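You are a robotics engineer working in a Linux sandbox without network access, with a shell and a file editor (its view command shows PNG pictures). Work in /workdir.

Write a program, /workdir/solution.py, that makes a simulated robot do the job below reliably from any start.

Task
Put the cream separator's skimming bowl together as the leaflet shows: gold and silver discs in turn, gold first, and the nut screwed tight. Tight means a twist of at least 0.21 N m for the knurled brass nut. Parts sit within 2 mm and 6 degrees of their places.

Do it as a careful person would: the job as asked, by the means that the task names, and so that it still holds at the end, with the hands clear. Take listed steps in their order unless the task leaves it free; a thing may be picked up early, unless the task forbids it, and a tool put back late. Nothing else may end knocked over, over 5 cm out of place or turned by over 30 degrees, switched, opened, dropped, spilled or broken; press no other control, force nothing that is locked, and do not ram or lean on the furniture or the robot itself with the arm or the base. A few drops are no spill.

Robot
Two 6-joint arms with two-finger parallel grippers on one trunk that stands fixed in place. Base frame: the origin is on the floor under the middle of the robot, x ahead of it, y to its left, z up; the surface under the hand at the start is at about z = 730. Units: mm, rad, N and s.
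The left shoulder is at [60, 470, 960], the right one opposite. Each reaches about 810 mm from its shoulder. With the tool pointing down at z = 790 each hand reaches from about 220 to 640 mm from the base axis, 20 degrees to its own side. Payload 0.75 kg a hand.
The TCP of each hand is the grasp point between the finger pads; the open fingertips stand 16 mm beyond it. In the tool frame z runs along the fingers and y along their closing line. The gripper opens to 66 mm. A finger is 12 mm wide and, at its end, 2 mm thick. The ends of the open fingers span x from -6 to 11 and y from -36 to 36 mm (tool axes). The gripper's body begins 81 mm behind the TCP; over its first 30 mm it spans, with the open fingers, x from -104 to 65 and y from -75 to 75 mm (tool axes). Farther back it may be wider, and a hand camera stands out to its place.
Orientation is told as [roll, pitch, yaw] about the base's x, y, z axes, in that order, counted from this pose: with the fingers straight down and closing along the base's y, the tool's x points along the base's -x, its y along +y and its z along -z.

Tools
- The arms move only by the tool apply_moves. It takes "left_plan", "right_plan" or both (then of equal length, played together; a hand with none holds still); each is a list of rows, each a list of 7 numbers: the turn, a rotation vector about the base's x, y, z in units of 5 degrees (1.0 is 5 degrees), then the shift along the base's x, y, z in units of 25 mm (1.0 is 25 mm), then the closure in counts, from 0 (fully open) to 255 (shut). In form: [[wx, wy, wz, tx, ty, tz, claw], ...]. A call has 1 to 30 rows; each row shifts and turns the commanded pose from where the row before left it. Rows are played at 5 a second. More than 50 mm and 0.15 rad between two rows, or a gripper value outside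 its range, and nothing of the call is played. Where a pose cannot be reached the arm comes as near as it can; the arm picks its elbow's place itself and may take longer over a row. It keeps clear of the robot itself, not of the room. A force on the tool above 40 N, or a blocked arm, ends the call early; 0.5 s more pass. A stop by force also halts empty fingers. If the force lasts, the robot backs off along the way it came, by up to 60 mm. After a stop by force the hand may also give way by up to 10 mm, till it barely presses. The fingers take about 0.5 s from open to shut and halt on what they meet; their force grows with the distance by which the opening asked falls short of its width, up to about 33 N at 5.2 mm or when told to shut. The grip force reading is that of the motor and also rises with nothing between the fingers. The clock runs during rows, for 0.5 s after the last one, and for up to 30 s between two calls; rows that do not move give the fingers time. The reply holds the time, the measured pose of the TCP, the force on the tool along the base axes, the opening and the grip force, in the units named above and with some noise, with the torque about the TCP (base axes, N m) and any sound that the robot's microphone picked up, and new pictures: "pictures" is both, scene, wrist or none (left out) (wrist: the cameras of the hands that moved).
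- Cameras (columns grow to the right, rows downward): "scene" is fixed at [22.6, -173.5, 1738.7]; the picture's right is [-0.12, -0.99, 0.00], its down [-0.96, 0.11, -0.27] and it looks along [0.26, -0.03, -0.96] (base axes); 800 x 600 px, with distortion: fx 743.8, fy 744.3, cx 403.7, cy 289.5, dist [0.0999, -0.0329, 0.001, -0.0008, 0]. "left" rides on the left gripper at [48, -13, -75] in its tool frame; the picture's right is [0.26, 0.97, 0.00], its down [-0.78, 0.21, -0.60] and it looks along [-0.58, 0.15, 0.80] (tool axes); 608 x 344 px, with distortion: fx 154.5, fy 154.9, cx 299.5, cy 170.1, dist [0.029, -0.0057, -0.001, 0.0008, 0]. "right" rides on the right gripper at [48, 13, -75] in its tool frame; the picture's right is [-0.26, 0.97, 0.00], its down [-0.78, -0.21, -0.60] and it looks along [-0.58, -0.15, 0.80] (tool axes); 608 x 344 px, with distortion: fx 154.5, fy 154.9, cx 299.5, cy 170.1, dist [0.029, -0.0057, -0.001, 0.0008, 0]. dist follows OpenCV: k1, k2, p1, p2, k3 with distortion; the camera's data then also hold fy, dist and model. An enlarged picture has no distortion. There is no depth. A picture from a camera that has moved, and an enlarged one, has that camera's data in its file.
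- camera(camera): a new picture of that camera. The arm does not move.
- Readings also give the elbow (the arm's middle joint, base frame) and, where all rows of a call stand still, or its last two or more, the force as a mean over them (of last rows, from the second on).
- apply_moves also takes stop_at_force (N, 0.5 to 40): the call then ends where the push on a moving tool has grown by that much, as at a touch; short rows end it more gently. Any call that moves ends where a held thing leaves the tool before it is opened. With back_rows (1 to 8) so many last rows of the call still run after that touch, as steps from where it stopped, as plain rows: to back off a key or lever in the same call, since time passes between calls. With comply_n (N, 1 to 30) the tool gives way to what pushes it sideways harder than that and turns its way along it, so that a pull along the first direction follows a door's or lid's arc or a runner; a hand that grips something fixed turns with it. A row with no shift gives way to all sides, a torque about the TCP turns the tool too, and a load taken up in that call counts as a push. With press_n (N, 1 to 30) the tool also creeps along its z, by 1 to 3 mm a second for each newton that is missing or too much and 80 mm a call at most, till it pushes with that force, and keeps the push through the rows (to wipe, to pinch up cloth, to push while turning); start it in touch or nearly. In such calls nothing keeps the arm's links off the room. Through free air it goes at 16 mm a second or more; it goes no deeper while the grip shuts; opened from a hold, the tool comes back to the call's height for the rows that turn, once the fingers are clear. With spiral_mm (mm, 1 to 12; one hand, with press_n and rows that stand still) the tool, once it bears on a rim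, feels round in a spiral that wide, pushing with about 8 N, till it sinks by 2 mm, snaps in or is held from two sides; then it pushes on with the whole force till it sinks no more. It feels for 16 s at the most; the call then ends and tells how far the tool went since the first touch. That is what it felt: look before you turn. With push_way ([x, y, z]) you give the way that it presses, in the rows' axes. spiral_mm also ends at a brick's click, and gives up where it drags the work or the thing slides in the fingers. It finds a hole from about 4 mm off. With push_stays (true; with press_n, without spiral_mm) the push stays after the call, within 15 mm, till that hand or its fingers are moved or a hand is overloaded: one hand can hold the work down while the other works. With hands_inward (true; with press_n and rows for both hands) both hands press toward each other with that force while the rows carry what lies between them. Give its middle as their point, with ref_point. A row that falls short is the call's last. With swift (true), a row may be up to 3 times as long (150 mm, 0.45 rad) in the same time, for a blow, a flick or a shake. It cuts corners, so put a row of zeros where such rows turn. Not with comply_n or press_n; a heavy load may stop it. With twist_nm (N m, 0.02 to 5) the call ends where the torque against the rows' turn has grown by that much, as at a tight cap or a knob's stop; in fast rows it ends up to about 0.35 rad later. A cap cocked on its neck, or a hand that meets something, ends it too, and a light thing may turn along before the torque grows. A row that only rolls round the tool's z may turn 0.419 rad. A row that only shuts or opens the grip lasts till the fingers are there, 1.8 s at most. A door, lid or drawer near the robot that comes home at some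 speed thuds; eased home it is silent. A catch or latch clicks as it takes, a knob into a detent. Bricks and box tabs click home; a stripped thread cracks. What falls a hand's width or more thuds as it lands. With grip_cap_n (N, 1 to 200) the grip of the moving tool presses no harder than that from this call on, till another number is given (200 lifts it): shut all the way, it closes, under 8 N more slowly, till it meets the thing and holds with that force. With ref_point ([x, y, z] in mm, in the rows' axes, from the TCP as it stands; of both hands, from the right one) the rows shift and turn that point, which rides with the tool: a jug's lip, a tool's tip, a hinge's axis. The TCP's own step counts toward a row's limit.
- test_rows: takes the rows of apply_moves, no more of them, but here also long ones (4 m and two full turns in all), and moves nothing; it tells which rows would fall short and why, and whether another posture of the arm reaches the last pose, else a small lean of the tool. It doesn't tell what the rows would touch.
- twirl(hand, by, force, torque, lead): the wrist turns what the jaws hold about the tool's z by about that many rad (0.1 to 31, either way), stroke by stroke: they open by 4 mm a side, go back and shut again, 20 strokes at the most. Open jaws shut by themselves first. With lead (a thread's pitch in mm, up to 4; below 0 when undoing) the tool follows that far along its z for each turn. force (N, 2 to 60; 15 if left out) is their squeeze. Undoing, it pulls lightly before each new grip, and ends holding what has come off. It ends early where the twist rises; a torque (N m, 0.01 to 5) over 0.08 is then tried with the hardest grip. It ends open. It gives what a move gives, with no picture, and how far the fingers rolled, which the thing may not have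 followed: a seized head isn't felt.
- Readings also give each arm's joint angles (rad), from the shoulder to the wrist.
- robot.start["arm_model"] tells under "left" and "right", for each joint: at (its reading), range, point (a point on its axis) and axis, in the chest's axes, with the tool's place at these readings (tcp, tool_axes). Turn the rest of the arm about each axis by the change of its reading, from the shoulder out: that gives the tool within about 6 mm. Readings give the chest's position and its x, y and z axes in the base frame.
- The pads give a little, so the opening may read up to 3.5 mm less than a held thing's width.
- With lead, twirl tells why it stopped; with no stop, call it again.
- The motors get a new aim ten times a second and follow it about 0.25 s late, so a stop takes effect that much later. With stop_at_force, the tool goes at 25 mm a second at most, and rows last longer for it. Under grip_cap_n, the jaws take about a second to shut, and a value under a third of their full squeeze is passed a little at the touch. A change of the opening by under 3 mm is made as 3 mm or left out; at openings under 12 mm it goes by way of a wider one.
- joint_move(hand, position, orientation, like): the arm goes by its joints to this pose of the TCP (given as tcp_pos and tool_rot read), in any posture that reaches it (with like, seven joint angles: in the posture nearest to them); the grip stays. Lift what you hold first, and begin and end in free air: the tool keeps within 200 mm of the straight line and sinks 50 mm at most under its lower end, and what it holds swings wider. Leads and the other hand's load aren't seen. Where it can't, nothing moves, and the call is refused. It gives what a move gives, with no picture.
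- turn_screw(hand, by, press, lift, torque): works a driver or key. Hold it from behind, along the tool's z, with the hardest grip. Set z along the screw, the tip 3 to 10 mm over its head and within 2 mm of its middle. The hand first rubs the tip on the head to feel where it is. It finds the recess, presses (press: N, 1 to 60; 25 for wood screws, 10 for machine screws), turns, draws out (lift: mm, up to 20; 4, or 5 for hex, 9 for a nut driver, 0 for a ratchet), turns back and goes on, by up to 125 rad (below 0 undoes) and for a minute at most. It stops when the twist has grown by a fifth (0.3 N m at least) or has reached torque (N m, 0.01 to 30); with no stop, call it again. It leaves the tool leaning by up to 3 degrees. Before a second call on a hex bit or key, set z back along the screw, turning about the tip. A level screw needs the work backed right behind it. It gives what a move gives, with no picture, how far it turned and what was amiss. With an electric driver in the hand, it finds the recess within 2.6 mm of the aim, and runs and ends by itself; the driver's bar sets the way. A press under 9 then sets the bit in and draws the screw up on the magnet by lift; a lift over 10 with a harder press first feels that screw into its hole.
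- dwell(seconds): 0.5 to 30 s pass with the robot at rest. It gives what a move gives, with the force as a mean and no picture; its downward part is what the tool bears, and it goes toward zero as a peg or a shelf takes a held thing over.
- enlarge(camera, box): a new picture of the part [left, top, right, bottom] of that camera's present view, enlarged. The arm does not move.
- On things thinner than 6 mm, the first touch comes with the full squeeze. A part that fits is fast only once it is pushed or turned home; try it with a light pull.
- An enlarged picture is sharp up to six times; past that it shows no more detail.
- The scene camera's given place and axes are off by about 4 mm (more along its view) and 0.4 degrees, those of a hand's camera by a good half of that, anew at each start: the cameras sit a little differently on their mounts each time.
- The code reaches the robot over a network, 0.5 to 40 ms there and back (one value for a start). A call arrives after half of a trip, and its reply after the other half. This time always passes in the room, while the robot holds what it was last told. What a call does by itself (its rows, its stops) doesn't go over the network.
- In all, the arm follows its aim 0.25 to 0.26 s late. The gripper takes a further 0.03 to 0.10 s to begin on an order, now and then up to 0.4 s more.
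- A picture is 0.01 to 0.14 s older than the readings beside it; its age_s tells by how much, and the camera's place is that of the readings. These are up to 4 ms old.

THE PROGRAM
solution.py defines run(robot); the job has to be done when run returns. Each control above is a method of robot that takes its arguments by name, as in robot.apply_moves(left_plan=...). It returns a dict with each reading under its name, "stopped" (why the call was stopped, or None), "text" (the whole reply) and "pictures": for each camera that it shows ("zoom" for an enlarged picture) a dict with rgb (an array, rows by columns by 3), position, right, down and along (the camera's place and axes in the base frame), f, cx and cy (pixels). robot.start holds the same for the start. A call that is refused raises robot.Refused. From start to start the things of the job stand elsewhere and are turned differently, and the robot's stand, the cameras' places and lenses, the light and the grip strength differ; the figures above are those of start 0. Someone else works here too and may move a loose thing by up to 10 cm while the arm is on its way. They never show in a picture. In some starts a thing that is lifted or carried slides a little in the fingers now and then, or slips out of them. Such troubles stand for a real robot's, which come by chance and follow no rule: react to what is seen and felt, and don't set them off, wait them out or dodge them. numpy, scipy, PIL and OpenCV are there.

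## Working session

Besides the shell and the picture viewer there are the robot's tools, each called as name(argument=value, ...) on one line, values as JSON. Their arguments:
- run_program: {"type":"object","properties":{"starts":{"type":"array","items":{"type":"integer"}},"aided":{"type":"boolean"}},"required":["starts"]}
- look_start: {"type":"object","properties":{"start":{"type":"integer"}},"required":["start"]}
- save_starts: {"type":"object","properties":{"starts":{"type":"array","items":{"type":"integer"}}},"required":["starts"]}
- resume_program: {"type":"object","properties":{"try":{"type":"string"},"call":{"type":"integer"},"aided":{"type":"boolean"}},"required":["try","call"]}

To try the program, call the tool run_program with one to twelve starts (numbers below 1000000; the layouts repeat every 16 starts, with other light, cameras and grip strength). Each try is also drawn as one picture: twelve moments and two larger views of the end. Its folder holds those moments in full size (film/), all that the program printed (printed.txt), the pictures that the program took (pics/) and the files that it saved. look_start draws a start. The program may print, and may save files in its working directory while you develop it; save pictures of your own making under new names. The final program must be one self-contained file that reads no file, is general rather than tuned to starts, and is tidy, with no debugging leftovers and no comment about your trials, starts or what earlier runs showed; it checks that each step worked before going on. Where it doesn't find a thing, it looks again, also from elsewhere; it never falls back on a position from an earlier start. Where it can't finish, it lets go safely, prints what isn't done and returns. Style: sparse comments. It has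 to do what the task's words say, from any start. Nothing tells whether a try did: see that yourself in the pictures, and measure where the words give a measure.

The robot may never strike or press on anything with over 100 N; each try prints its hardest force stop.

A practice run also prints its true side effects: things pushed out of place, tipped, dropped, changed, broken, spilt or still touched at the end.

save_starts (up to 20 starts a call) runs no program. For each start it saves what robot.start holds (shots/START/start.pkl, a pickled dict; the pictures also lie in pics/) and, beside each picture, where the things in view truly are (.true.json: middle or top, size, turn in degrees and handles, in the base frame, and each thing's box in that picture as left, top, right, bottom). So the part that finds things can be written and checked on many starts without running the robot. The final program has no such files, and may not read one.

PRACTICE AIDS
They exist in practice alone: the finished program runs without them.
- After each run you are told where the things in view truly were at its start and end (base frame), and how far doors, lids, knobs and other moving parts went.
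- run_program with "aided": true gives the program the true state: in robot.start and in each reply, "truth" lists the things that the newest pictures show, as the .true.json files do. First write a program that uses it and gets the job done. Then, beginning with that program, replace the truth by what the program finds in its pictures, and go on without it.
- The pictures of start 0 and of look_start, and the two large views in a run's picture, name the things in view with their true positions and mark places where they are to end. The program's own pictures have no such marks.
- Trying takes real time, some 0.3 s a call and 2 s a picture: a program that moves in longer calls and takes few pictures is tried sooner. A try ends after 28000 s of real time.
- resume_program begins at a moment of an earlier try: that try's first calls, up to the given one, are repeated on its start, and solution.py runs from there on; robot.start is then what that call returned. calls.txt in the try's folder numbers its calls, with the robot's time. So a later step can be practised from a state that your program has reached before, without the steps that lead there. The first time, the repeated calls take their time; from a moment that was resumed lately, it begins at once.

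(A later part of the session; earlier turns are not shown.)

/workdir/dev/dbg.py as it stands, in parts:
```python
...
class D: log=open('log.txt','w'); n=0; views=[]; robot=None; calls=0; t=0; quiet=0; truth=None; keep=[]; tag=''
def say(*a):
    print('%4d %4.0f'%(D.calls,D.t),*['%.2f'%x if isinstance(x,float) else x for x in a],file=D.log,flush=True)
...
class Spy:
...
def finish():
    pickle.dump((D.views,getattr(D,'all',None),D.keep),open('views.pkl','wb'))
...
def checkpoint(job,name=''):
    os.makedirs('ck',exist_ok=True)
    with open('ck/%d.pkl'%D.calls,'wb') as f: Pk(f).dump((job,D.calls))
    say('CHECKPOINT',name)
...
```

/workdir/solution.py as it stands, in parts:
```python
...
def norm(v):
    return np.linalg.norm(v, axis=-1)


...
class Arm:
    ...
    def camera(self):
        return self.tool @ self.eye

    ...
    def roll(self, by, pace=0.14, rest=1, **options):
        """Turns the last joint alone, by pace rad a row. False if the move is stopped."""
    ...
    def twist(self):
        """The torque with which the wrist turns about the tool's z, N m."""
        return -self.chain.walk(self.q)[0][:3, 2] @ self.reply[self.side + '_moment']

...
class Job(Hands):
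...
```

```bash
cd /workdir && cat dev/x6.py; cat dev/mk.sh; cat dev/x10.py; grep -n "say(" src/h_job.py | tail -12
```

```text
_run=run
_persist=Job.persist
def persist(self,action):
    _persist(self,action); checkpoint(self)
Job.persist=persist
_steps=Job.steps
Job.steps=lambda self:_steps(self)[:STOP]
def run(robot):
    try: _run(Spy(robot))
    except Exception: traceback.print_exc(); say('TROUBLE crash')
    finish()
STOP=99
#!/bin/sh
# mk.sh exp.py [RUN CALL]
cd /workdir; cat src/[a-z]_*.py dev/dbg.py $1 > solution.py
if [ -n "$2" ]; then python3 -c "
import zlib,base64,glob
print('SAVED=%r'%base64.b64encode(zlib.compress(open(sorted(glob.glob('runs/$2*/ck/$3.pkl'))[-1],'rb').read())))" >> solution.py; else echo "SAVED=None" >> solution.py; fi
python3 -m py_compile solution.py


def run(robot):
    robot=Spy(robot)
    try:
        b=restore(); b.corner=np.array([105,-270,0.]); b.find_leaflet(); b.park(b.right)
        b.persist(b.screw_nut); b.clear_away(b.right)
    except Exception: traceback.print_exc()
    finish()
64:                say('SPIGOT', best / DEG, scores.max(), rival)
86:            say('SEATED', part.name, level, fit.match, fmt(fit.W))
92:            say('NOTE', 'not seated', part.name, fit.match, fmt(fit.W), part.W is not None and fmt(part.W))
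157:            say('NOTE', 'peg not seen')
213:        say('TW level', fit.match, fmt(fit.W))
258:            say('TIGHTEN %.2f lag %.3f q %.3f' % (twists[-1], arm.aim[5] - arm.q[5], arm.q[5]), arm.tool[:3, 3])
283:                say('TW tighten', twist, np.mean(idles))
292:            say('TW stroke', level, idle, free, arm.q[5], arm.twist(), arm.tool[:3, 3])
303:                say('NOTE', type(trouble).__name__, trouble, *[fmt(a.tool @ a.held) for a in (self.left, self.right) if a.load])
```

```bash
cd /workdir && cat dev/dbg.py; cat dev/x16.py | head -60; sed -n 560,630p solution.py
```

```text
# ================= DEV ONLY =================
import pickle, os, time, traceback, io, base64, zlib
np.set_printoptions(precision=1,suppress=True,linewidth=200)
class D: log=open('log.txt','w'); n=0; views=[]; robot=None; calls=0; t=0; quiet=0; truth=None; keep=[]; tag=''
def say(*a):
    print('%4d %4.0f'%(D.calls,D.t),*['%.2f'%x if isinstance(x,float) else x for x in a],file=D.log,flush=True)
def fmt(W): return '%s lean %s yaw %.0f'%(W[:3,3],swing(Z,W[:3,2]*np.sign(W[2,2]))[:2]/DEG,heading(W[:3,0])/DEG)
def snap(view,group,M,text):
    im=np.ascontiguousarray(view.rgb[...,::-1].astype('u1'))
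    if group:
        p,_=view.outline(group,M)
        for u in view.project(apply(M,p)): cv2.circle(im,tuple(np.int32(u*16)),11,(255,0,255),-1,cv2.LINE_AA,4)
    D.n+=1; cv2.putText(im,'%d c%d %s'%(D.n,D.calls,text),(4,14),0,0.5,(0,255,255),1,cv2.LINE_AA)
    os.makedirs('v',exist_ok=True); cv2.imwrite('v/%04d.jpg'%D.n,im,[1,88]); return D.n
def nameof(group): return '+'.join(dict.fromkeys(k for s,_ in group for k,v in globals().items() if v is s))
_locate=View.locate
def locate(self,group,M,spread,tries=3):
    f=_locate(self,group,M,spread,tries)
    if not D.quiet:
        n=snap(self,group,f.M,'%s %.2f'%(nameof(group),f.match))
        say('  v%d'%n,nameof(group)[-14:],'m %.2f n %d'%(f.match,f.count),fmt(self.camera@f.M),'d',(self.camera@f.M)[:3,3]-(self.camera@M)[:3,3])
    return f
View.locate=locate
_sightings=Bench.sightings
def sightings(self,view,*a,**k):
    D.quiet+=1
    try: return _sightings(self,view,*a,**k)
    finally: D.quiet-=1
Bench.sightings=sightings
_view=Arm.view
def view(self,*a,**k):
    v=_view(self,*a,**k); v.call=D.calls
    D.views.append(dict(call=D.calls,side=self.side,f=v.f,centre=v.centre,camera=v.camera,eye=self.eye,width=self.width,q=self.q,held=self.held,state=self.state.copy(),tag=D.tag))
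    return v
Arm.view=view
class Spy:
    def __init__(s,r): s.r=r; s.start=r.start; s.Refused=r.Refused; D.robot=s; D.truth=r.start.get('truth'); D.t=r.start.get('t',0); D.all={}; s.note(r.start)
    def note(s,out):
        for t in out.get('truth') or []:
            D.all[t['name']+(str([round(v/40) for v in t['centre'][:2]]) if 'disc' in t['name'] else '')]=t
        if out.get('truth'): D.truth=out['truth']
    def __getattr__(s,n):
        def f(**k):
            out=getattr(s.r,n)(**k)
            if n!='test_rows': D.calls+=1
            D.t=out.get('t',D.t)
            if out.get('stopped'): say('  STOP',n,out['stopped'])
            extra=[l for l in out['text'].split('\n') if not l.startswith(('t:','left_','right_','chest','left joints','right joints','stops so far'))]
            if n not in('enlarge','camera') and extra: say('  TEXT',n,extra)
            s.note(out)
            return out
        return f
def truth(name): return [t for k,t in D.all.items() if name in k]
def finish():
    pickle.dump((D.views,getattr(D,'all',None),D.keep),open('views.pkl','wb'))
class Pk(pickle.Pickler):
    def persistent_id(s,o):
        if isinstance(o,Spy): return 'robot'
        if isinstance(o,Shape) or isinstance(o,type) and o.__module__==Shape.__module__: return next(k for k,v in globals().items() if v is o)
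        if isinstance(o,View): return 'none'
        if isinstance(o,np.ndarray) and o.ndim==3 and o.size>1e5: return 'rgb'
class Up(pickle.Unpickler):
    def persistent_load(s,k): return {'robot':D.robot,'none':None,'rgb':np.zeros((344,608,3),'u1')}[k] if k in('robot','none','rgb') else globals()[k]
def checkpoint(job,name=''):
    os.makedirs('ck',exist_ok=True)
    with open('ck/%d.pkl'%D.calls,'wb') as f: Pk(f).dump((job,D.calls))
    say('CHECKPOINT',name)
def restore():
    job,D.calls=Up(io.BytesIO(zlib.decompress(base64.b64decode(SAVED)))).load(); return job


def topple(b,part,rng):
    a=b.right; rel={NUT:36,HOOD:50,TUBE:50,FOOT:50}[part.shape]; want={NUT:88,HOOD:88,TUBE:100,FOOT:100}[part.shape]*DEG
    part.holds=lambda least=0:[(-k*0.2,hand(part.grip,0,k*DEG)@pose(-part.pinch)) for k in (rel,rel-5,rel-10,rel-15)]
    try: b.pick(a,part)
    finally: del part.holds
    place=apply(part.origin,part.grip); base=np.vstack([circle(*f[:2]) for f in part.shape.frusta]+[circle(*f[2:]) for f in part.shape.frusta]+[circle(14,0)]); options=[]; y0=rng.uniform(0,6.28)
    for yaw,tilt in itertools.product(TURNS,np.arange(-70,71,3)*DEG):
        T=hand((0,0,0),yaw,tilt); W=T@a.held
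        if 68*DEG<lean(W)<want+0.1:
            T=shifted(T,(*(place-apply(W,part.grip))[:2],-apply(W,base)[:,2].min()))
            options.append((6*abs(lean(W)-want)+0.5*abs(wrap(heading(W[:3,2])-y0)),[T,shifted(T,70*Z)]))
    goal,above=b.choose(a,options,part.width+12)[1]
    a.travel(above,150); b.set_down(a,goal); D.lying=part.W; part.lose(place); a.play([],8)
    say('TOPPLE',part.name,lean(goal@a.held)/DEG,heading((goal@a.held)[:3,2])/DEG)
def report(b,tag):
    b.park(b.right); D.robot.camera(camera='scene')
    say('TRUTH',tag,*['%s %s t%s;'%(t['name'][-6:],apply(b.right.base,t['centre']).round().astype(int),t.get('tilt')) for t in D.truth or [] if any(k in t['name'] for k in('nut','hood','tube','foot'))])
_screw=Job.screw_nut
def screw(b):
    if not D.tag:
        D.tag='x'; a=b.right; b.pick(a,b.nut); b.nut.origin=shifted(b.nut.origin,b.hood.origin[:3,3]*[1,1,0]-b.nut.origin[:3,3]*[1,1,0]+[0,30,0]); b.put_back(a); topple(b,b.nut,np.random.default_rng(1)); report(b,'toppled'); top=D.lying[:3,2]
        for k in range(4):
            try: b.seek(b.right,b.nut)
            except Trouble: continue
            if b.nut.on_side(b.nut.W) and norm((b.nut.W-D.lying)[:2,3])<60: break
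        if b.nut.W[:3,2]@top>0: b.nut.W=b.nut.W@pose(14*Z,DOWN)
        b.pick(b.right,b.nut); b.put_back(b.right); report(b,'flipped')
    _screw(b); report(b,'end')
Job.screw_nut=screw



def run(robot):
    robot=Spy(robot)
    try: b=restore(); b.persist(b.screw_nut); b.clear_away(b.right)
    except Exception: traceback.print_exc()
    finish()
    # ---- moving

    def play(self, aims, rest=1, trust=1.0, **options):
        """Sends joint aims as rows. The joints follow with a dead band and a bias, which is learnt with this trust."""
        before, rows = self.chain.walk(self.aim)[0], []
        for aim in aims:
            T = self.chain.walk(aim)[0]
            turn, shift = rotvec(T[:3, :3] @ before[:3, :3].T), T[:3, 3] - before[:3, 3]
            count = int(max(norm(turn) / 0.145, norm(shift) / 48)) + 1
            rows += [[*(turn / count / (5 * DEG)), *(shift / count / 25), self.claw]] * count
            before = T
        rows += [[0, 0, 0, 0, 0, 0, self.claw]] * rest
        stopped = None
        while rows and not stopped:
            plan = {self.side + '_plan': np.array(rows[:30], float).tolist()}
            self.read(self.ask('apply_moves', **plan, **options))
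            rows, stopped = rows[30:], self.reply['stopped']
        astray = not stopped and len(aims) and apart(before, self.chain.walk(self.q)[0], 200) > 60
        if stopped or astray:
            self.aim, self.slack = self.q + self.bias, np.zeros(6)
        elif len(aims):
            for aim in aims:
                self.aim, self.slack = aim, np.clip(self.slack + aim - self.aim, -self.PLAY, self.PLAY)
            self.bias = self.bias + trust * (self.aim - self.q - self.slack - self.bias)
        if self.load and self.claw == 255 and not self.load.fits(self.width):
            raise Trouble('the %s slips out of the fingers' % self.load.name)
        if stopped or astray:
            self.mishaps.append(self.tool)
            raise Stopped('the %s arm %s' % (self.side, 'is stopped (%s)' % stopped if stopped else 'does not follow'))

    def glide(self, *goals, pace=30.0, rest=1, leeway=3.0, **options):
        """Straight lines through these tool poses, at pace mm a row, and off them by the leeway at most."""
        start, angles, q, slack, aims = inv(self.base) @ self.tool, self.angles, self.q, self.slack, []
        for goal in goals:
            goal = inv(self.base) @ goal
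            shift, turn = goal[:3, 3] - start[:3, 3], rotvec(goal[:3, :3] @ start[:3, :3].T)
            count = int(max(norm(shift) / pace, norm(turn) / 0.11)) + 1
            for k in np.arange(1, count + 1) / count:
                angles, miss = self.chain.solve(pose(start[:3, 3] + k * shift, rot(k * turn) @ start[:3, :3]), angles)
                if miss > leeway:
                    raise Trouble('a pose is out of reach of the %s arm' % self.side)
                before, q = q, angles - self.error(angles)
                slack = np.where(np.abs(q - before) > 6e-4, np.sign(q - before) * self.PLAY, slack)
                aims.append(q + self.bias + slack)
            start = goal
        return self.play(aims, rest, **options)

    def travel(self, goal, height):
        """Up to this height if below it, across by the wrist's own way round, and down to the goal."""
        up, over = (shifted(T, max(0, height - T[2, 3]) * Z) for T in (self.tool, goal))
        end = self.chain.solve(inv(self.base) @ over, self.home)[0]
        halfway = self.base @ self.chain.walk((self.angles + end) / 2)[0]
        halfway[2, 3] = (up[2, 3] + over[2, 3]) / 2
        return self.glide(up, up, halfway, over, over, goal, rest=2, leeway=60)

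    def steer(self, start, goal, point, gain=0.6, pace=3.0, trust=1.0):
        """Goes on from one aim to the next. A miss of the tool's point is made up mostly by the wrist, which has no play."""
        before, after = (self.chain.solve(inv(self.base) @ T, self.angles)[0] for T in (start, goal))
        here = apply(self.tool, point)
        J = self.levers(pose(here))[:3, :6]
        fix = self.EAGER * (J.T @ np.linalg.solve(J * self.EAGER @ J.T + 500 * np.eye(3), apply(start, point) - here))
        change, count = after - before + gain * fix, int(norm(goal[:3, 3] - start[:3, 3]) / pace) + 1
        return self.play([self.aim + change * (k + 1) / count for k in range(count)], trust=trust)

    def settle(self, goal, point, within):
        """Steers on the spot until the tool's point is within this distance of its place."""
        for _ in range(4):
            if norm((apply(goal, point) - apply(self.tool, point)) * [1, 1, 0.7]) > within:
                self.steer(goal, goal, point, 0.9, trust=0)

    def roll(self, by, pace=0.14, rest=1, **options):
```

```bash
cd /workdir && cat > dev/x17.py <<'EOF'


_run=run
_persist=Job.persist
def persist(self,action):
    _persist(self,action); checkpoint(self)
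Job.persist=persist
_steps=Job.steps
Job.steps=lambda self:[s for s in _steps(self) if not any(k in s[0] for k in('disc','gold','silver','left','cone'))]
def nut_truth():
    D.robot.camera(camera='right'); t=[t for t in D.truth or [] if 'nut' in t['name']]
    return t and {k:v for k,v in t[0].items() if k not in('name','box','size')}
class Enough(Exception): pass
D.tries=0
def tighten(self, idle):
    arm, start, twists, most = self.right, self.right.tool, [0.0], 0.0
    checkpoint(self,'tighten'); say('TI begin idle %.3f now %.3f width %.1f force %.1f'%(idle,arm.twist()-idle,arm.width,arm.reply['right_gripper_force']),nut_truth())
    while len(twists) < 25 and arm.roll(0.015, rest=3):
        twists.append(arm.twist() - idle)
        most = max(most, np.mean(twists[-2:]))
        say('TI %.3f lag %.3f q %.3f w %.1f f %.1f' % (twists[-1], arm.aim[5] - arm.q[5], arm.q[5],arm.width,arm.reply['right_gripper_force']), arm.tool[:3, 3]-start[:3,3], arm.reply['right_contact_force'])
        if most > self.FIRM or twists[-1] < most - 0.12 or norm((arm.tool - start)[:2, 3]) > 1.5:
            break
    say('TI end most %.3f'%most,nut_truth()); D.tries+=1
    if D.tries>=4: raise Enough()
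    return most
Job.tighten=tighten
def run(robot):
    try: _run(Spy(robot))
    except Exception: traceback.print_exc(); say('TROUBLE crash')
    finish()
EOF
sh dev/mk.sh dev/x17.py; grep -n "^DISCS" solution.py
```

```text
738:DISCS = (['gold disc', 'silver disc'] * 5)[:9]
```

run_program(starts=[75,73,77], aided=true)

```text
start 75: the program ran to its end; ended at 468 s after 302 calls; force stops 0; side effects: none; picture: runs/055_start75/film.png
truly, at the start (base frame, mm): bowl foot with spindle middle [338.0, -148.0, 779.0], turned -117.0 degrees; red sealing ring middle [287.0, -273.0, 744.0], turned -73.0 degrees; feed tube middle [276.0, -435.0, 757.0], turned -10.0 degrees; gold cone disc middle [365.0, 88.0, 760.0], turned -88.0 degrees; silver cone disc middle [281.0, -2.0, 760.0], turned -88.0 degrees; gold cone disc middle [274.0, 172.0, 760.0], turned -88.0 degrees; silver cone disc middle [452.0, 92.0, 760.0], turned -88.0 degrees; gold cone disc middle [368.0, 1.0, 760.0], turned -88.0 degrees; silver cone disc middle [361.0, 175.0, 760.0], turned -88.0 degrees; gold cone disc middle [455.0, 5.0, 760.0], turned -88.0 degrees; silver cone disc middle [278.0, 85.0, 760.0], turned -88.0 degrees; gold cone disc middle [448.0, 179.0, 760.0], turned -88.0 degrees; white top cone middle [400.0, -410.0, 743.0], turned -38.0 degrees; bowl hood middle [591.0, -523.0, 763.0], turned 65.0 degrees; square socket rest middle [455.0, -295.0, 740.0], turned -90.0 degrees; pegged draining board middle [365.0, 88.0, 750.0], turned -88.0 degrees
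truly, at the end (base frame, mm): bowl foot with spindle middle [337.0, -150.0, 779.0], turned -129.0 degrees; red sealing ring middle [287.0, -273.0, 744.0], turned -73.0 degrees; feed tube middle [276.0, -435.0, 757.0], turned -10.0 degrees; gold cone disc middle [365.0, 88.0, 760.0], turned -88.0 degrees; silver cone disc middle [281.0, -2.0, 760.0], turned -88.0 degrees; gold cone disc middle [274.0, 172.0, 760.0], turned -88.0 degrees; silver cone disc middle [452.0, 92.0, 760.0], turned -88.0 degrees; gold cone disc middle [368.0, 1.0, 760.0], turned -88.0 degrees; silver cone disc middle [361.0, 175.0, 760.0], turned -88.0 degrees; gold cone disc middle [455.0, 5.0, 760.0], turned -88.0 degrees; silver cone disc middle [278.0, 85.0, 760.0], turned -88.0 degrees; gold cone disc middle [448.0, 179.0, 760.0], turned -88.0 degrees; white top cone middle [400.0, -410.0, 743.0], turned -38.0 degrees; bowl hood middle [591.0, -523.0, 763.0], turned 65.0 degrees; knurled brass nut middle [257.0, -529.0, 737.0], turned 44.0 degrees; short end board middle [405.0, 395.0, 769.0], turned -90.0 degrees
Trying again, as the spigot cannot be made out.
Trying again, as the spigot cannot be made out.
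Trying again, as the spigot cannot be made out.
Trying again, as the spigot cannot be made out.
Trying again, as the spigot cannot be made out.
Stopped because the spigot cannot be made out. Not done: foot, ring, feed tube, hood, nut.

start 73: the program ran to its end; ended at 467 s after 288 calls; force stops 0; side effects: none; picture: runs/055_start73/film.png
truly, at the start (base frame, mm): bowl foot with spindle middle [454.0, -280.0, 787.0], turned -110.0 degrees; red sealing ring middle [333.0, -341.0, 744.0], turned -60.0 degrees; feed tube middle [470.0, -427.0, 757.0], turned -167.0 degrees; gold cone disc middle [371.0, 48.0, 760.0], turned -93.0 degrees; silver cone disc middle [280.0, -34.0, 760.0], turned -93.0 degrees; gold cone disc middle [288.0, 140.0, 760.0], turned -93.0 degrees; silver cone disc middle [458.0, 44.0, 760.0], turned -93.0 degrees; gold cone disc middle [367.0, -38.0, 760.0], turned -93.0 degrees; silver cone disc middle [375.0, 135.0, 760.0], turned -93.0 degrees; gold cone disc middle [453.0, -43.0, 760.0], turned -93.0 degrees; silver cone disc middle [284.0, 53.0, 760.0], turned -93.0 degrees; gold cone disc middle [462.0, 131.0, 760.0], turned -93.0 degrees; white top cone middle [311.0, -210.0, 743.0], turned 148.0 degrees; bowl hood middle [296.0, -534.0, 763.0], turned 120.0 degrees; knurled brass nut middle [249.0, -357.0, 737.0], turned 79.0 degrees; pegged draining board middle [371.0, 48.0, 750.0], turned -93.0 degrees
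truly, at the end (base frame, mm): bowl foot with spindle middle [424.0, -308.0, 788.0], turned -105.0 degrees; red sealing ring middle [333.0, -341.0, 744.0], turned -60.0 degrees; feed tube middle [470.0, -427.0, 757.0], turned -167.0 degrees; gold cone disc middle [371.0, 48.0, 760.0], turned -93.0 degrees; silver cone disc middle [280.0, -34.0, 760.0], turned -93.0 degrees; gold cone disc middle [288.0, 140.0, 760.0], turned -93.0 degrees; silver cone disc middle [458.0, 44.0, 760.0], turned -93.0 degrees; gold cone disc middle [367.0, -38.0, 760.0], turned -93.0 degrees; silver cone disc middle [375.0, 135.0, 760.0], turned -93.0 degrees; gold cone disc middle [453.0, -43.0, 760.0], turned -93.0 degrees; silver cone disc middle [284.0, 53.0, 760.0], turned -93.0 degrees; gold cone disc middle [462.0, 131.0, 760.0], turned -93.0 degrees; white top cone middle [311.0, -210.0, 743.0], turned 148.0 degrees; bowl hood middle [296.0, -534.0, 763.0], turned 120.0 degrees; knurled brass nut middle [249.0, -357.0, 737.0], turned 79.0 degrees; short end board middle [405.0, 395.0, 769.0], turned -90.0 degrees
Trying again, as the spigot cannot be made out.
Trying again, as the spigot cannot be made out.
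Trying again, as the spigot cannot be made out.
Trying again, as the spigot cannot be made out.
Trying again, as the spigot cannot be made out.
Stopped because the spigot cannot be made out. Not done: foot, ring, feed tube, hood, nut.

start 77: the program ran to its end; ended at 467 s after 291 calls; force stops 0; side effects: none; picture: runs/055_start77/film.png
truly, at the start (base frame, mm): bowl foot with spindle middle [331.0, -415.0, 779.0], turned 92.0 degrees; red sealing ring middle [332.0, -313.0, 744.0], turned -80.0 degrees; feed tube middle [460.0, -420.0, 757.0], turned 10.0 degrees; gold cone disc middle [361.0, 24.0, 760.0], turned -98.0 degrees; silver cone disc middle [263.0, -50.0, 760.0], turned -98.0 degrees; gold cone disc middle [287.0, 122.0, 760.0], turned -98.0 degrees; silver cone disc middle [448.0, 13.0, 760.0], turned -98.0 degrees; gold cone disc middle [350.0, -62.0, 760.0], turned -98.0 degrees; silver cone disc middle [373.0, 111.0, 760.0], turned -98.0 degrees; gold cone disc middle [436.0, -73.0, 760.0], turned -98.0 degrees; silver cone disc middle [275.0, 36.0, 760.0], turned -98.0 degrees; gold cone disc middle [459.0, 99.0, 760.0], turned -98.0 degrees; white top cone middle [321.0, -178.0, 743.0], turned -84.0 degrees; bowl hood middle [467.0, -507.0, 763.0], turned -175.0 degrees; knurled brass nut middle [249.0, -491.0, 737.0], turned -3.0 degrees; pegged draining board middle [361.0, 24.0, 750.0], turned -98.0 degrees
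truly, at the end (base frame, mm): bowl foot with spindle middle [326.0, -417.0, 779.0], turned 92.0 degrees; red sealing ring middle [332.0, -313.0, 744.0], turned -80.0 degrees; feed tube middle [460.0, -420.0, 757.0], turned 10.0 degrees; gold cone disc middle [361.0, 24.0, 760.0], turned -98.0 degrees; silver cone disc middle [263.0, -50.0, 760.0], turned -98.0 degrees; gold cone disc middle [287.0, 122.0, 760.0], turned -98.0 degrees; silver cone disc middle [448.0, 13.0, 760.0], turned -98.0 degrees; gold cone disc middle [350.0, -62.0, 760.0], turned -98.0 degrees; silver cone disc middle [373.0, 111.0, 760.0], turned -98.0 degrees; gold cone disc middle [436.0, -73.0, 760.0], turned -98.0 degrees; silver cone disc middle [275.0, 36.0, 760.0], turned -98.0 degrees; gold cone disc middle [459.0, 99.0, 760.0], turned -98.0 degrees; white top cone middle [321.0, -178.0, 743.0], turned -84.0 degrees; bowl hood middle [467.0, -507.0, 763.0], turned -175.0 degrees; knurled brass nut middle [249.0, -491.0, 737.0], turned -3.0 degrees; short end board middle [405.0, 395.0, 769.0], turned -90.0 degrees
Trying again, as the spigot cannot be made out.
Trying again, as the spigot cannot be made out.
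Trying again, as the spigot cannot be made out.
Trying again, as the spigot cannot be made out.
Trying again, as the spigot cannot be made out.
Stopped because the spigot cannot be made out. Not done: foot, ring, feed tube, hood, nut.
```

```bash
cd /workdir && grep -n "def read_spigot" -A32 solution.py | cut -c1-150; grep -n "def calibrate_left" -A14 solution.py | cut -c1-150; grep -E "SPIGOT" runs/055_start75/log.txt | head -5
```

```text
1411:    def read_spigot(self):
1412-        """Shows the foot to the left camera from below, and turns its frame to the square spigot."""
1413-        right, left, show = self.right, self.left, np.array([-50, 40, 225.0])
1414-        yaw = self.carry(right, show[:2], [show[2]], TURNS)
1415-        bearing = left.bearing(show)
1416-        T = hand((0, 0, 0), bearing, 38 * DEG)
1417-        left.travel(shifted(T, show - rot(bearing * Z) @ (210, 0, 68) - T[:3, :3] @ left.eye[:3, 3]), self.HIGH)
1418-        turns, scores = np.arange(0, 90) * DEG, 0
1419-        for more in 0, 30, -30, 15, -15, 45, -45:
1420-            T = standing(*show, yaw + more * DEG) @ inv(right.held)
1421-            if right.posture(T) is None:
1422-                continue
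1423-            right.glide(T, rest=2, leeway=20)
1424-            W = right.tool @ right.held
1425-            view = left.view(apply(W, np.vstack([circle(36, 0), circle(36, 30)])), 8)
1426-            fit = left.find(self.foot.group, W, [4, 4, 4, 0.03, 0.03, 0.001], 6, view, [(SPIGOT, W)])
1427-            if fit.match > 0.45:
1428-                scores = scores + view.scan(SPIGOT, fit.M @ np.array([standing(0, 0, 0, turn) for turn in turns]), 2)
1429-                best = turns[np.argmax(scores)]
1430-                rival = scores[np.abs(wrap(turns - best, np.pi / 2)) > 9 * DEG].max()
1431-                say('SPIGOT', best / DEG, scores.max(), rival)
1432-                if more and scores.max() - rival > 0.4:
1433-                    self.park(left)
1434-                    right.held, self.foot.origin = (T @ standing(0, 0, 0, best) for T in (right.held, self.foot.origin))
1435-                    return
1436-        raise Trouble('the spigot cannot be made out')
1437-
1438-    # ---- the stack
1439-
1440-    def seated(self, part, level):
1441-        """Looks whether the part sits on the stack at this level, and if so counts it in. Else it notes where it hangs."""
1442-        arm, stack = self.right, self.stack
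1443-        W, below = standing(*stack.W[:2, 3], level), stack.shapes()
919:    def calibrate_left(self):
920-        arm = self.left
921-        for yaw in 0, 15, -15:
922-            self.lookout(arm, 12 * Z, 320, arm.bearing(np.zeros(3)) + yaw * DEG, 35 * DEG)
923-            if self.spot_holder(arm, np.zeros(3)):
924-                return self.calibrate(arm, [(300, -30, 35), (300, 30, 35), (350, 0, 45), (300, 0, 25)])
925-        raise Trouble('the left camera cannot find the holder')
926-
927-    def calibrate(self, arm, views):
928-        """Looks at the holder from several sides."""
929-        good = 0
930-        for distance, yaw, tilt in views:
931-            self.lookout(arm, 12 * Z, distance, arm.bearing(np.zeros(3)) + yaw * DEG, tilt * DEG)
932-            if arm.eye is arm.mount:
933-                arm.aim_camera()
```

```bash
cd /workdir && sed -i "s/'silver','left','cone'/'silver','cone'/" dev/x17.py && sh dev/mk.sh dev/x17.py
```

```text
(no output)
```

run_program(starts=[75,73,77], aided=true)

```text
start 75: the program ran to its end; ended at 629 s after 359 calls; force stops 0; side effects: none; picture: runs/056_start75/film.png
truly, at the start (base frame, mm): bowl foot with spindle middle [338.0, -148.0, 779.0], turned -117.0 degrees; red sealing ring middle [287.0, -273.0, 744.0], turned -73.0 degrees; feed tube middle [276.0, -435.0, 757.0], turned -10.0 degrees; gold cone disc middle [365.0, 88.0, 760.0], turned -88.0 degrees; silver cone disc middle [281.0, -2.0, 760.0], turned -88.0 degrees; gold cone disc middle [274.0, 172.0, 760.0], turned -88.0 degrees; silver cone disc middle [452.0, 92.0, 760.0], turned -88.0 degrees; gold cone disc middle [368.0, 1.0, 760.0], turned -88.0 degrees; silver cone disc middle [361.0, 175.0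, 760.0], turned -88.0 degrees; gold cone disc middle [455.0, 5.0, 760.0], turned -88.0 degrees; silver cone disc middle [278.0, 85.0, 760.0], turned -88.0 degrees; gold cone disc middle [448.0, 179.0, 760.0], turned -88.0 degrees; white top cone middle [400.0, -410.0, 743.0], turned -38.0 degrees; bowl hood middle [591.0, -523.0, 763.0], turned 65.0 degrees; square socket rest middle [455.0, -295.0, 740.0], turned -90.0 degrees; pegged draining board middle [365.0, 88.0, 750.0], turned -88.0 degrees
truly, at the end (base frame, mm): bowl foot with spindle middle [405.0, -160.0, 793.0], turned -91.0 degrees; red sealing ring middle [406.0, -160.0, 763.0], turned -142.0 degrees; gold cone disc middle [365.0, 88.0, 760.0], turned -88.0 degrees; silver cone disc middle [281.0, -2.0, 760.0], turned -88.0 degrees; gold cone disc middle [274.0, 172.0, 760.0], turned -88.0 degrees; silver cone disc middle [452.0, 92.0, 760.0], turned -88.0 degrees; gold cone disc middle [368.0, 1.0, 760.0], turned -88.0 degrees; silver cone disc middle [361.0, 175.0, 760.0], turned -88.0 degrees; gold cone disc middle [455.0, 5.0, 760.0], turned -88.0 degrees; silver cone disc middle [278.0, 85.0, 760.0], turned -88.0 degrees; gold cone disc middle [448.0, 179.0, 760.0], turned -88.0 degrees; white top cone middle [400.0, -410.0, 743.0], turned -38.0 degrees; bowl hood middle [405.0, -159.0, 798.0], turned 106.0 degrees; knurled brass nut middle [405.0, -160.0, 839.0], turned 81.0 degrees; short end board middle [405.0, 395.0, 769.0], turned -90.0 degrees; short end board middle [405.0, 335.0, 769.0], turned -90.0 degrees
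Trying again, as the right arm does not follow.
Trying again, as the right arm does not follow.
The nut takes a twist of 0.29 N m.
The bowl is assembled and the nut is tight.

start 73: the program ran to its end; ended at 601 s after 354 calls; force stops 0; side effects: none; picture: runs/056_start73/film.png
truly, at the start (base frame, mm): bowl foot with spindle middle [454.0, -280.0, 787.0], turned -110.0 degrees; red sealing ring middle [333.0, -341.0, 744.0], turned -60.0 degrees; feed tube middle [470.0, -427.0, 757.0], turned -167.0 degrees; gold cone disc middle [371.0, 48.0, 760.0], turned -93.0 degrees; silver cone disc middle [280.0, -34.0, 760.0], turned -93.0 degrees; gold cone disc middle [288.0, 140.0, 760.0], turned -93.0 degrees; silver cone disc middle [458.0, 44.0, 760.0], turned -93.0 degrees; gold cone disc middle [367.0, -38.0, 760.0], turned -93.0 degrees; silver cone disc middle [375.0, 135.0, 760.0], turned -93.0 degrees; gold cone disc middle [453.0, -43.0, 760.0], turned -93.0 degrees; silver cone disc middle [284.0, 53.0, 760.0], turned -93.0 degrees; gold cone disc middle [462.0, 131.0, 760.0], turned -93.0 degrees; white top cone middle [311.0, -210.0, 743.0], turned 148.0 degrees; bowl hood middle [296.0, -534.0, 763.0], turned 120.0 degrees; knurled brass nut middle [249.0, -357.0, 737.0], turned 79.0 degrees; pegged draining board middle [371.0, 48.0, 750.0], turned -93.0 degrees
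truly, at the end (base frame, mm): bowl foot with spindle middle [405.0, -160.0, 793.0], turned -92.0 degrees; red sealing ring middle [405.0, -160.0, 763.0], turned 29.0 degrees; feed tube middle [405.0, -160.0, 796.0], turned -109.0 degrees; gold cone disc middle [371.0, 48.0, 760.0], turned -93.0 degrees; silver cone disc middle [280.0, -34.0, 760.0], turned -93.0 degrees; gold cone disc middle [288.0, 140.0, 760.0], turned -93.0 degrees; silver cone disc middle [458.0, 44.0, 760.0], turned -93.0 degrees; gold cone disc middle [367.0, -38.0, 760.0], turned -93.0 degrees; silver cone disc middle [375.0, 135.0, 760.0], turned -93.0 degrees; gold cone disc middle [453.0, -43.0, 760.0], turned -93.0 degrees; silver cone disc middle [284.0, 53.0, 760.0], turned -93.0 degrees; gold cone disc middle [462.0, 131.0, 760.0], turned -93.0 degrees; white top cone middle [311.0, -210.0, 743.0], turned 148.0 degrees; bowl hood middle [405.0, -159.0, 798.0], turned 163.0 degrees; knurled brass nut middle [405.0, -160.0, 839.0], turned 103.0 degrees; short end board middle [405.0, 395.0, 769.0], turned -90.0 degrees
Trying again, as the right arm is stopped (stopped in row 17 (right hand): the arm was blocked (hand on the other arm); the commanded pose is now the measured one).
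The nut takes a twist of 0.31 N m.
The bowl is assembled and the nut is tight.

start 77: the program ran to its end; ended at 569 s after 336 calls; force stops 0; side effects: none; picture: runs/056_start77/film.png
truly, at the start (base frame, mm): bowl foot with spindle middle [331.0, -415.0, 779.0], turned 92.0 degrees; red sealing ring middle [332.0, -313.0, 744.0], turned -80.0 degrees; feed tube middle [460.0, -420.0, 757.0], turned 10.0 degrees; gold cone disc middle [361.0, 24.0, 760.0], turned -98.0 degrees; silver cone disc middle [263.0, -50.0, 760.0], turned -98.0 degrees; gold cone disc middle [287.0, 122.0, 760.0], turned -98.0 degrees; silver cone disc middle [448.0, 13.0, 760.0], turned -98.0 degrees; gold cone disc middle [350.0, -62.0, 760.0], turned -98.0 degrees; silver cone disc middle [373.0, 111.0, 760.0], turned -98.0 degrees; gold cone disc middle [436.0, -73.0, 760.0], turned -98.0 degrees; silver cone disc middle [275.0, 36.0, 760.0], turned -98.0 degrees; gold cone disc middle [459.0, 99.0, 760.0], turned -98.0 degrees; white top cone middle [321.0, -178.0, 743.0], turned -84.0 degrees; bowl hood middle [467.0, -507.0, 763.0], turned -175.0 degrees; knurled brass nut middle [249.0, -491.0, 737.0], turned -3.0 degrees; pegged draining board middle [361.0, 24.0, 750.0], turned -98.0 degrees
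truly, at the end (base frame, mm): bowl foot with spindle middle [405.0, -160.0, 793.0], turned 88.0 degrees; red sealing ring middle [405.0, -160.0, 763.0], turned -125.0 degrees; feed tube middle [405.0, -160.0, 796.0], turned 87.0 degrees; gold cone disc middle [361.0, 24.0, 760.0], turned -98.0 degrees; silver cone disc middle [263.0, -50.0, 760.0], turned -98.0 degrees; gold cone disc middle [287.0, 122.0, 760.0], turned -98.0 degrees; silver cone disc middle [448.0, 13.0, 760.0], turned -98.0 degrees; gold cone disc middle [350.0, -62.0, 760.0], turned -98.0 degrees; silver cone disc middle [373.0, 111.0, 760.0], turned -98.0 degrees; gold cone disc middle [436.0, -73.0, 760.0], turned -98.0 degrees; silver cone disc middle [275.0, 36.0, 760.0], turned -98.0 degrees; gold cone disc middle [459.0, 99.0, 760.0], turned -98.0 degrees; white top cone middle [321.0, -178.0, 743.0], turned -84.0 degrees; bowl hood middle [405.0, -160.0, 798.0], turned -138.0 degrees; knurled brass nut middle [405.0, -160.0, 839.0], turned 32.0 degrees; short end board middle [405.0, 395.0, 769.0], turned -90.0 degrees
The nut takes a twist of 0.29 N m.
The bowl is assembled and the nut is tight.
```

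```bash
cd /workdir; for s in 75 73 77; do echo "== $s"; grep -E "TI |TW stroke|NOTE|STOP" runs/056_start$s/log.txt | cut -c1-210 | tail -42; done
```

```text
== 75
  49   99 NOTE astray [0.83, 0.52, 1.76, 0.1, 0.86, 0.06] [0.81, 0.39, 1.72, 0.11, 1.04, 0.06] [-64.    8.9 132.1] lean [-0.2  0.4] yaw -135
  49   99 NOTE Stopped the right arm does not follow
  51  100 NOTE astray [0.31, -0.17, 2.01, -0.01, 1.26, 0.05] [1.05, 0.78, 0.82, -0.04, 1.08, 0.09] [-17.3  83.5 214.3] lean [-20.4 -14.9] yaw 121
  59  109 NOTE astray [0.91, 0.52, 1.79, 0.1, 0.84, -0.74] [0.78, 0.37, 1.7, 0.1, 1.06, -0.71] [-51.9   6.2 145.4] lean [ 0.5 -0.6] yaw -93
  59  109 NOTE Stopped the right arm does not follow
 234  355 TW stroke 110.81 -0.02 True 2.01 0.04 [ -1.5  -1.8 133.1]
 247  378 TW stroke 109.75 0.04 True 2.01 0.03 [ -0.9  -0.1 126.9]
 258  400 TW stroke 108.58 0.01 True 2.01 0.07 [ -0.6  -1.5 124.7]
 269  421 TW stroke 107.52 0.02 True 2.01 0.08 [ -0.6  -0.6 125.3]
 279  441 TW stroke 106.03 -0.01 True 2.01 0.02 [ -0.2  -2.  121.7]
 291  463 TW stroke 105.85 0.04 True 2.01 -0.00 [ -0.5   0.1 125.2]
 305  507 TW stroke 104.66 -0.00 True 2.04 0.01 [ -0.4  -1.1 121.5]
 322  555 TW stroke 103.99 0.04 True 2.03 -0.04 [ -0.4  -0.4 128.3]
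 335  595   STOP apply_moves stopped in row 21 (right hand): the torque grew by the amount asked; the commanded pose is now the measured one
 335  595 NOTE astray [0.73, 0.52, 1.56, 0.09, 1.07, 1.44] [0.71, 0.51, 1.56, 0.07, 1.08, 1.17] [ -0.6   0.  119.6] lean [-1.3 -1.1] yaw 156
 335  595 TW stroke 102.82 0.03 False 1.17 0.00 [ -0.6   0.  119.6]
 342  605 TI begin idle 0.017 now 0.029 width 28.5 force 23.4 {'centre': [405.0, -159.0, 839.0], 'yaw': 83.0, 'tilt': 1, 'foot_top_z': [832.0, 846.0]}
 343  606 TI 0.067 lag 0.001 q -1.980 w 28.5 f 23.1 [-0.2  0.1 -0.1] [0.2, -0.5, 2.8]
 344  608 TI 0.135 lag 0.005 q -1.969 w 28.5 f 23.0 [-0.2  0.2 -0. ] [-0.3, -1.5, 3.7]
 345  609 TI 0.146 lag 0.019 q -1.968 w 28.5 f 23.2 [-0.2  0.  -0.1] [-1.5, -2.2, 0.7]
 346  610 TI 0.262 lag 0.021 q -1.955 w 28.5 f 22.9 [-0.4  0.1 -0. ] [-0.4, -1.6, 0.2]
 347  612 TI 0.280 lag 0.030 q -1.949 w 28.5 f 23.1 [-0.1  0.  -0.1] [0.9, -0.8, 5.6]
 348  613 TI 0.294 lag 0.034 q -1.938 w 28.5 f 23.1 [-0.1 -0.1 -0.1] [-0.5, -1.7, 1.6]
 349  614 TI 0.280 lag 0.028 q -1.917 w 28.5 f 23.0 [-0.1 -0.1 -0.1] [-1.5, -1.5, -0.6]
 350  615 TI 0.300 lag 0.036 q -1.910 w 28.5 f 22.5 [ 0.  -0.2 -0.1] [-0.8, -0.8, 1.3]
 351  615 TI end most 0.290 {'centre': [405.0, -159.0, 839.0], 'yaw': 81.0, 'tilt': 1, 'foot_top_z': [832.0, 846.0]}
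== 73
  50   92   STOP apply_moves stopped in row 17 (right hand): the arm was blocked (hand on the other arm); the commanded pose is now the measured one
  50   92 NOTE astray [0.87, 0.36, 1.22, 0.02, 1.54, 0.08] [0.63, 0.35, 1.24, 0.0, 1.53, 0.05] [ 29.2 -43.2 286.3] lean [-1.2 -0.6] yaw -148
  50   92 NOTE Stopped the right arm is stopped (stopped in row 17 (right hand): the arm was blocked (hand on the other arm); the commanded pose is now the measured one) [ 27.3 -46.6 229.9] lean [-1.2 -1.4] yaw
 235  354 TW stroke 110.79 -0.03 True 2.00 0.02 [ -0.9  -1.5 131.2]
 248  377 TW stroke 110.06 -0.02 True 2.01 -0.00 [ -1.7  -0.7 127.2]
 258  397 TW stroke 108.51 -0.02 True 2.00 -0.01 [ -1.4  -0.9 125.2]
 269  419 TW stroke 107.87 -0.02 True 2.01 -0.01 [ -2.   -0.4 124.5]
 281  441 TW stroke 106.96 0.01 True 2.00 0.00 [ -1.7  -0.2 124.3]
 290  460 TW stroke 105.80 -0.01 True 2.00 0.05 [ -0.3  -1.4 123.9]
 300  481 TW stroke 105.01 -0.02 True 2.00 0.06 [ -0.7  -1.9 122.2]
 311  522 TW stroke 104.20 -0.00 True 2.00 0.04 [ -1.4  -0.3 121.2]
 323  558   STOP apply_moves stopped in row 13 (right hand): the torque grew by the amount asked; the commanded pose is now the measured one
 323  558 NOTE astray [0.73, 0.49, 1.55, 0.01, 1.07, 1.48] [0.73, 0.5, 1.57, 0.03, 1.05, 0.9] [ -0.5  -0.6 121.8] lean [0.3 0.2] yaw 169
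 323  558 TW stroke 103.52 -0.00 False 0.90 -0.05 [ -0.5  -0.6 121.8]
 333  570 TI begin idle -0.013 now -0.018 width 28.4 force 32.8 {'centre': [405.0, -160.0, 839.0], 'yaw': 107.0, 'tilt': 0, 'foot_top_z': [832.0, 846.0]}
 334  571 TI 0.032 lag 0.005 q -1.963 w 28.4 f 33.2 [-0.   0.1 -0. ] [-0.6, -0.6, 2.5]
 335  573 TI 0.083 lag 0.014 q -1.956 w 28.4 f 32.7 [-0.   0.   0.1] [-0.8, -0.6, 0.9]
 336  574 TI 0.131 lag 0.009 q -1.936 w 28.4 f 33.2 [0.2 0.3 0.1] [-1.7, -1.7, -0.3]
 337  575 TI 0.220 lag 0.016 q -1.928 w 28.4 f 33.0 [0.1 0.4 0.1] [-1.8, -1.8, -0.2]
 338  577 TI 0.202 lag 0.018 q -1.916 w 28.4 f 33.0 [0.2 0.5 0.1] [0.5, 0.6, 3.1]
 339  578 TI 0.241 lag 0.023 q -1.905 w 28.4 f 32.7 [0.2 0.5 0.1] [1.6, 1.3, 2.2]
 340  579 TI 0.250 lag 0.021 q -1.888 w 28.4 f 32.7 [0.1 0.5 0.1] [-1.0, -1.6, 0.1]
 341  581 TI 0.243 lag 0.034 q -1.886 w 28.4 f 32.9 [0.2 0.4 0.1] [0.4, 0.0, 2.6]
 342  582 TI 0.251 lag 0.026 q -1.863 w 28.4 f 32.9 [0.2 0.4 0.1] [0.8, 1.1, 1.4]
 343  584 TI 0.302 lag 0.037 q -1.860 w 28.4 f 33.0 [-0.   0.4  0.1] [-1.9, -0.7, 0.3]
 344  585 TI 0.311 lag 0.033 q -1.841 w 28.4 f 31.9 [0.  0.5 0.1] [1.0, 0.9, 0.3]
 345  585 TI end most 0.307 {'centre': [405.0, -160.0, 839.0], 'yaw': 103.0, 'tilt': 0, 'foot_top_z': [832.0, 846.0]}
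== 77
  68  123 NOTE held up foot 6.06 [ 0.9  0.1 25.1] lean [ 0.6 -0.2] yaw 90 [-3.1, -3.7, 13.6]
 209  314 TW stroke 111.42 0.03 True 2.02 0.01 [ -1.1  -0.7 136.4]
 219  334 TW stroke 110.24 0.02 True 2.02 0.01 [ -1.4  -0.9 127.9]
 230  355 TW stroke 109.11 0.01 True 2.02 0.04 [ -1.9  -0.8 127.1]
 240  376 TW stroke 108.06 0.00 True 2.01 0.03 [ -0.6  -0.1 126.7]
 251  397 TW stroke 107.33 0.05 True 2.01 0.01 [ -1.3  -1.4 125.6]
 261  417 TW stroke 106.66 0.02 True 2.01 0.05 [ -1.1  -0.2 123.7]
 269  436 TW stroke 105.76 0.03 True 2.01 0.06 [ -1.2   0.1 123.7]
 281  478 TW stroke 104.50 0.00 True 2.02 0.03 [ -0.9  -0.3 123.3]
 293  515   STOP apply_moves stopped in row 13 (right hand): the torque grew by the amount asked; the commanded pose is now the measured one
 293  515 NOTE astray [0.75, 0.54, 1.49, 0.04, 1.12, 1.46] [0.71, 0.52, 1.54, 0.04, 1.1, 0.93] [ -1.   -0.3 122.6] lean [-0.5 -0.2] yaw 168
 293  515 TW stroke 103.37 -0.03 False 0.93 -0.02 [ -1.   -0.3 122.6]
 303  527 TI begin idle 0.010 now 0.000 width 29.4 force 29.1 {'centre': [405.0, -160.0, 839.0], 'yaw': 35.0, 'tilt': 0, 'foot_top_z': [832.0, 846.0]}
 304  529 TI 0.068 lag 0.022 q -1.989 w 29.4 f 28.7 [ 0.1  0.1 -0. ] [-0.7, -1.1, 0.2]
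 305  530 TI 0.183 lag 0.034 q -1.985 w 29.4 f 29.3 [ 0.1  0.1 -0. ] [-1.8, -1.1, 0.8]
 306  531 TI 0.235 lag 0.044 q -1.980 w 29.4 f 29.3 [ 0.2  0.2 -0. ] [-0.7, -1.2, 1.7]
 307  533 TI 0.235 lag 0.044 q -1.965 w 29.3 f 28.7 [ 0.2  0.3 -0. ] [-1.8, -0.9, 1.3]
 308  534 TI 0.235 lag 0.046 q -1.952 w 29.3 f 29.0 [ 0.2  0.3 -0. ] [-1.3, -1.1, 1.8]
 309  535 TI 0.213 lag 0.042 q -1.933 w 29.3 f 29.0 [ 0.3  0.4 -0. ] [1.3, -0.1, 3.7]
 310  537 TI 0.206 lag 0.039 q -1.915 w 29.3 f 28.3 [ 0.3  0.5 -0. ] [-1.2, -1.2, 1.8]
 311  538 TI 0.206 lag 0.035 q -1.897 w 29.3 f 28.7 [ 0.4  0.5 -0. ] [0.2, -0.4, 2.8]
 312  539 TI 0.168 lag 0.039 q -1.885 w 29.3 f 28.8 [ 0.4  0.5 -0. ] [-1.4, -1.8, 2.2]
 313  541 TI 0.177 lag 0.033 q -1.864 w 29.3 f 28.8 [ 0.5  0.5 -0. ] [0.2, -1.7, 1.1]
 314  542 TI 0.142 lag 0.035 q -1.851 w 29.3 f 29.0 [ 0.4  0.6 -0.1] [-0.3, -0.9, -0.2]
 315  543 TI 0.118 lag 0.029 q -1.830 w 29.1 f 28.9 [0.3 1.  0.1] [-2.4, -1.6, 0.0]
 316  545 TI 0.128 lag 0.034 q -1.820 w 29.1 f 29.1 [0.3 1.  0.1] [-0.8, -2.0, 1.1]
 317  546 TI 0.107 lag 0.028 q -1.799 w 29.1 f 29.3 [0.4 1.1 0.1] [-0.9, -0.8, 1.2]
 318  546 TI end most 0.235 {'centre': [405.0, -159.0, 839.0], 'yaw': 33.0, 'tilt': 0, 'foot_top_z': [832.0, 846.0]}
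 324  551 TI begin idle 0.009 now -0.017 width 29.3 force 28.7 {'centre': [405.0, -160.0, 839.0], 'yaw': 33.0, 'tilt': 0, 'foot_top_z': [832.0, 846.0]}
 325  552 TI 0.046 lag 0.024 q -1.990 w 29.3 f 28.8 [-0. -0. -0.] [-2.1, -1.4, 0.7]
 326  554 TI 0.181 lag 0.036 q -1.987 w 29.3 f 28.9 [-0.   0.1 -0. ] [-0.6, -0.9, 2.4]
 327  555 TI 0.286 lag 0.046 q -1.982 w 29.3 f 28.8 [-0.   0.1 -0. ] [0.3, -0.4, 3.1]
 328  556 TI 0.296 lag 0.047 q -1.968 w 29.3 f 29.0 [-0.   0.2 -0. ] [0.6, -0.9, 2.8]
 329  556 TI end most 0.291 {'centre': [405.0, -160.0, 839.0], 'yaw': 32.0, 'tilt': 0, 'foot_top_z': [832.0, 846.0]}
```

```bash
cd /workdir; grep -n "def find_discs" -A22 solution.py | cut -c1-150; grep -n "def park" -A10 solution.py | cut -c1-150; ls runs/056_start75/ck; sed -n '338,344p' runs/056_start75/calls.txt; grep -c "other arm" runs/054_start*/printed.txt runs/049_start*/printed.txt | grep -v ":0"
```

```text
1385:    def find_discs(self):
1386-        discs = [disc for disc in self.discs if not disc.aloft]
1387-        spots = [disc.last for disc in discs if disc.last is not None]
1388-        for disc in discs:
1389-            disc.last = None
1390-        self.park(self.right)
1391-        self.scout(self.left, self.BOARD, discs)
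1392-        self.park(self.left)
1393-        missing = [disc for disc in discs if disc.W is None]
1394-        if missing:
1395-            self.scout(self.right, spots + self.TILES, missing)
1396-        for W in filter(pegged, [disc.W for disc in discs]):
1397-            if not self.at_peg(W):
1398-                self.pegs.append(Part('peg', PEG))
1399-                self.pegs[-1].W = standing(*W[:2, 3], 0)
1400-
1401-    def seek(self, arm, part):
1402-        if part.shape is not DISC:
1403-            return super().seek(arm, part)
1404-        part.aloft = False
1405-        self.scout(arm, [part.last], [part])
1406-        if part.W is None or norm(part.W[:2, 3] - part.last[:2]) > 15:
1407-            part.lose(part.last)
879:    def park(self, arm):
880-        bearing = 0.3 if arm is self.left else -0.1
881-        out = 300 * np.array([np.cos(bearing), -np.sin(bearing), 0])
882-        goal = hand((*(arm.shoulder + out)[:2], 250), -bearing)
883-        if norm(goal[:3, 3] - arm.tool[:3, 3]) > 20:
884-            arm.travel(goal, self.HIGH + 20)
885-
886-    # ---- the holder
887-
888-    def spot_holder(self, arm, middle):
889-        """Looks for the blue holder round this place, and makes it the arm's origin."""
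101.pkl
132.pkl
162.pkl
191.pkl
32.pkl
341.pkl
355.pkl
44.pkl
338 601.7 s enlarge
339 602.7 s apply_moves
340 603.8 s apply_moves
341 605.0 s apply_moves
342 605.0 s camera
343 606.3 s apply_moves
344 607.6 s apply_moves
```

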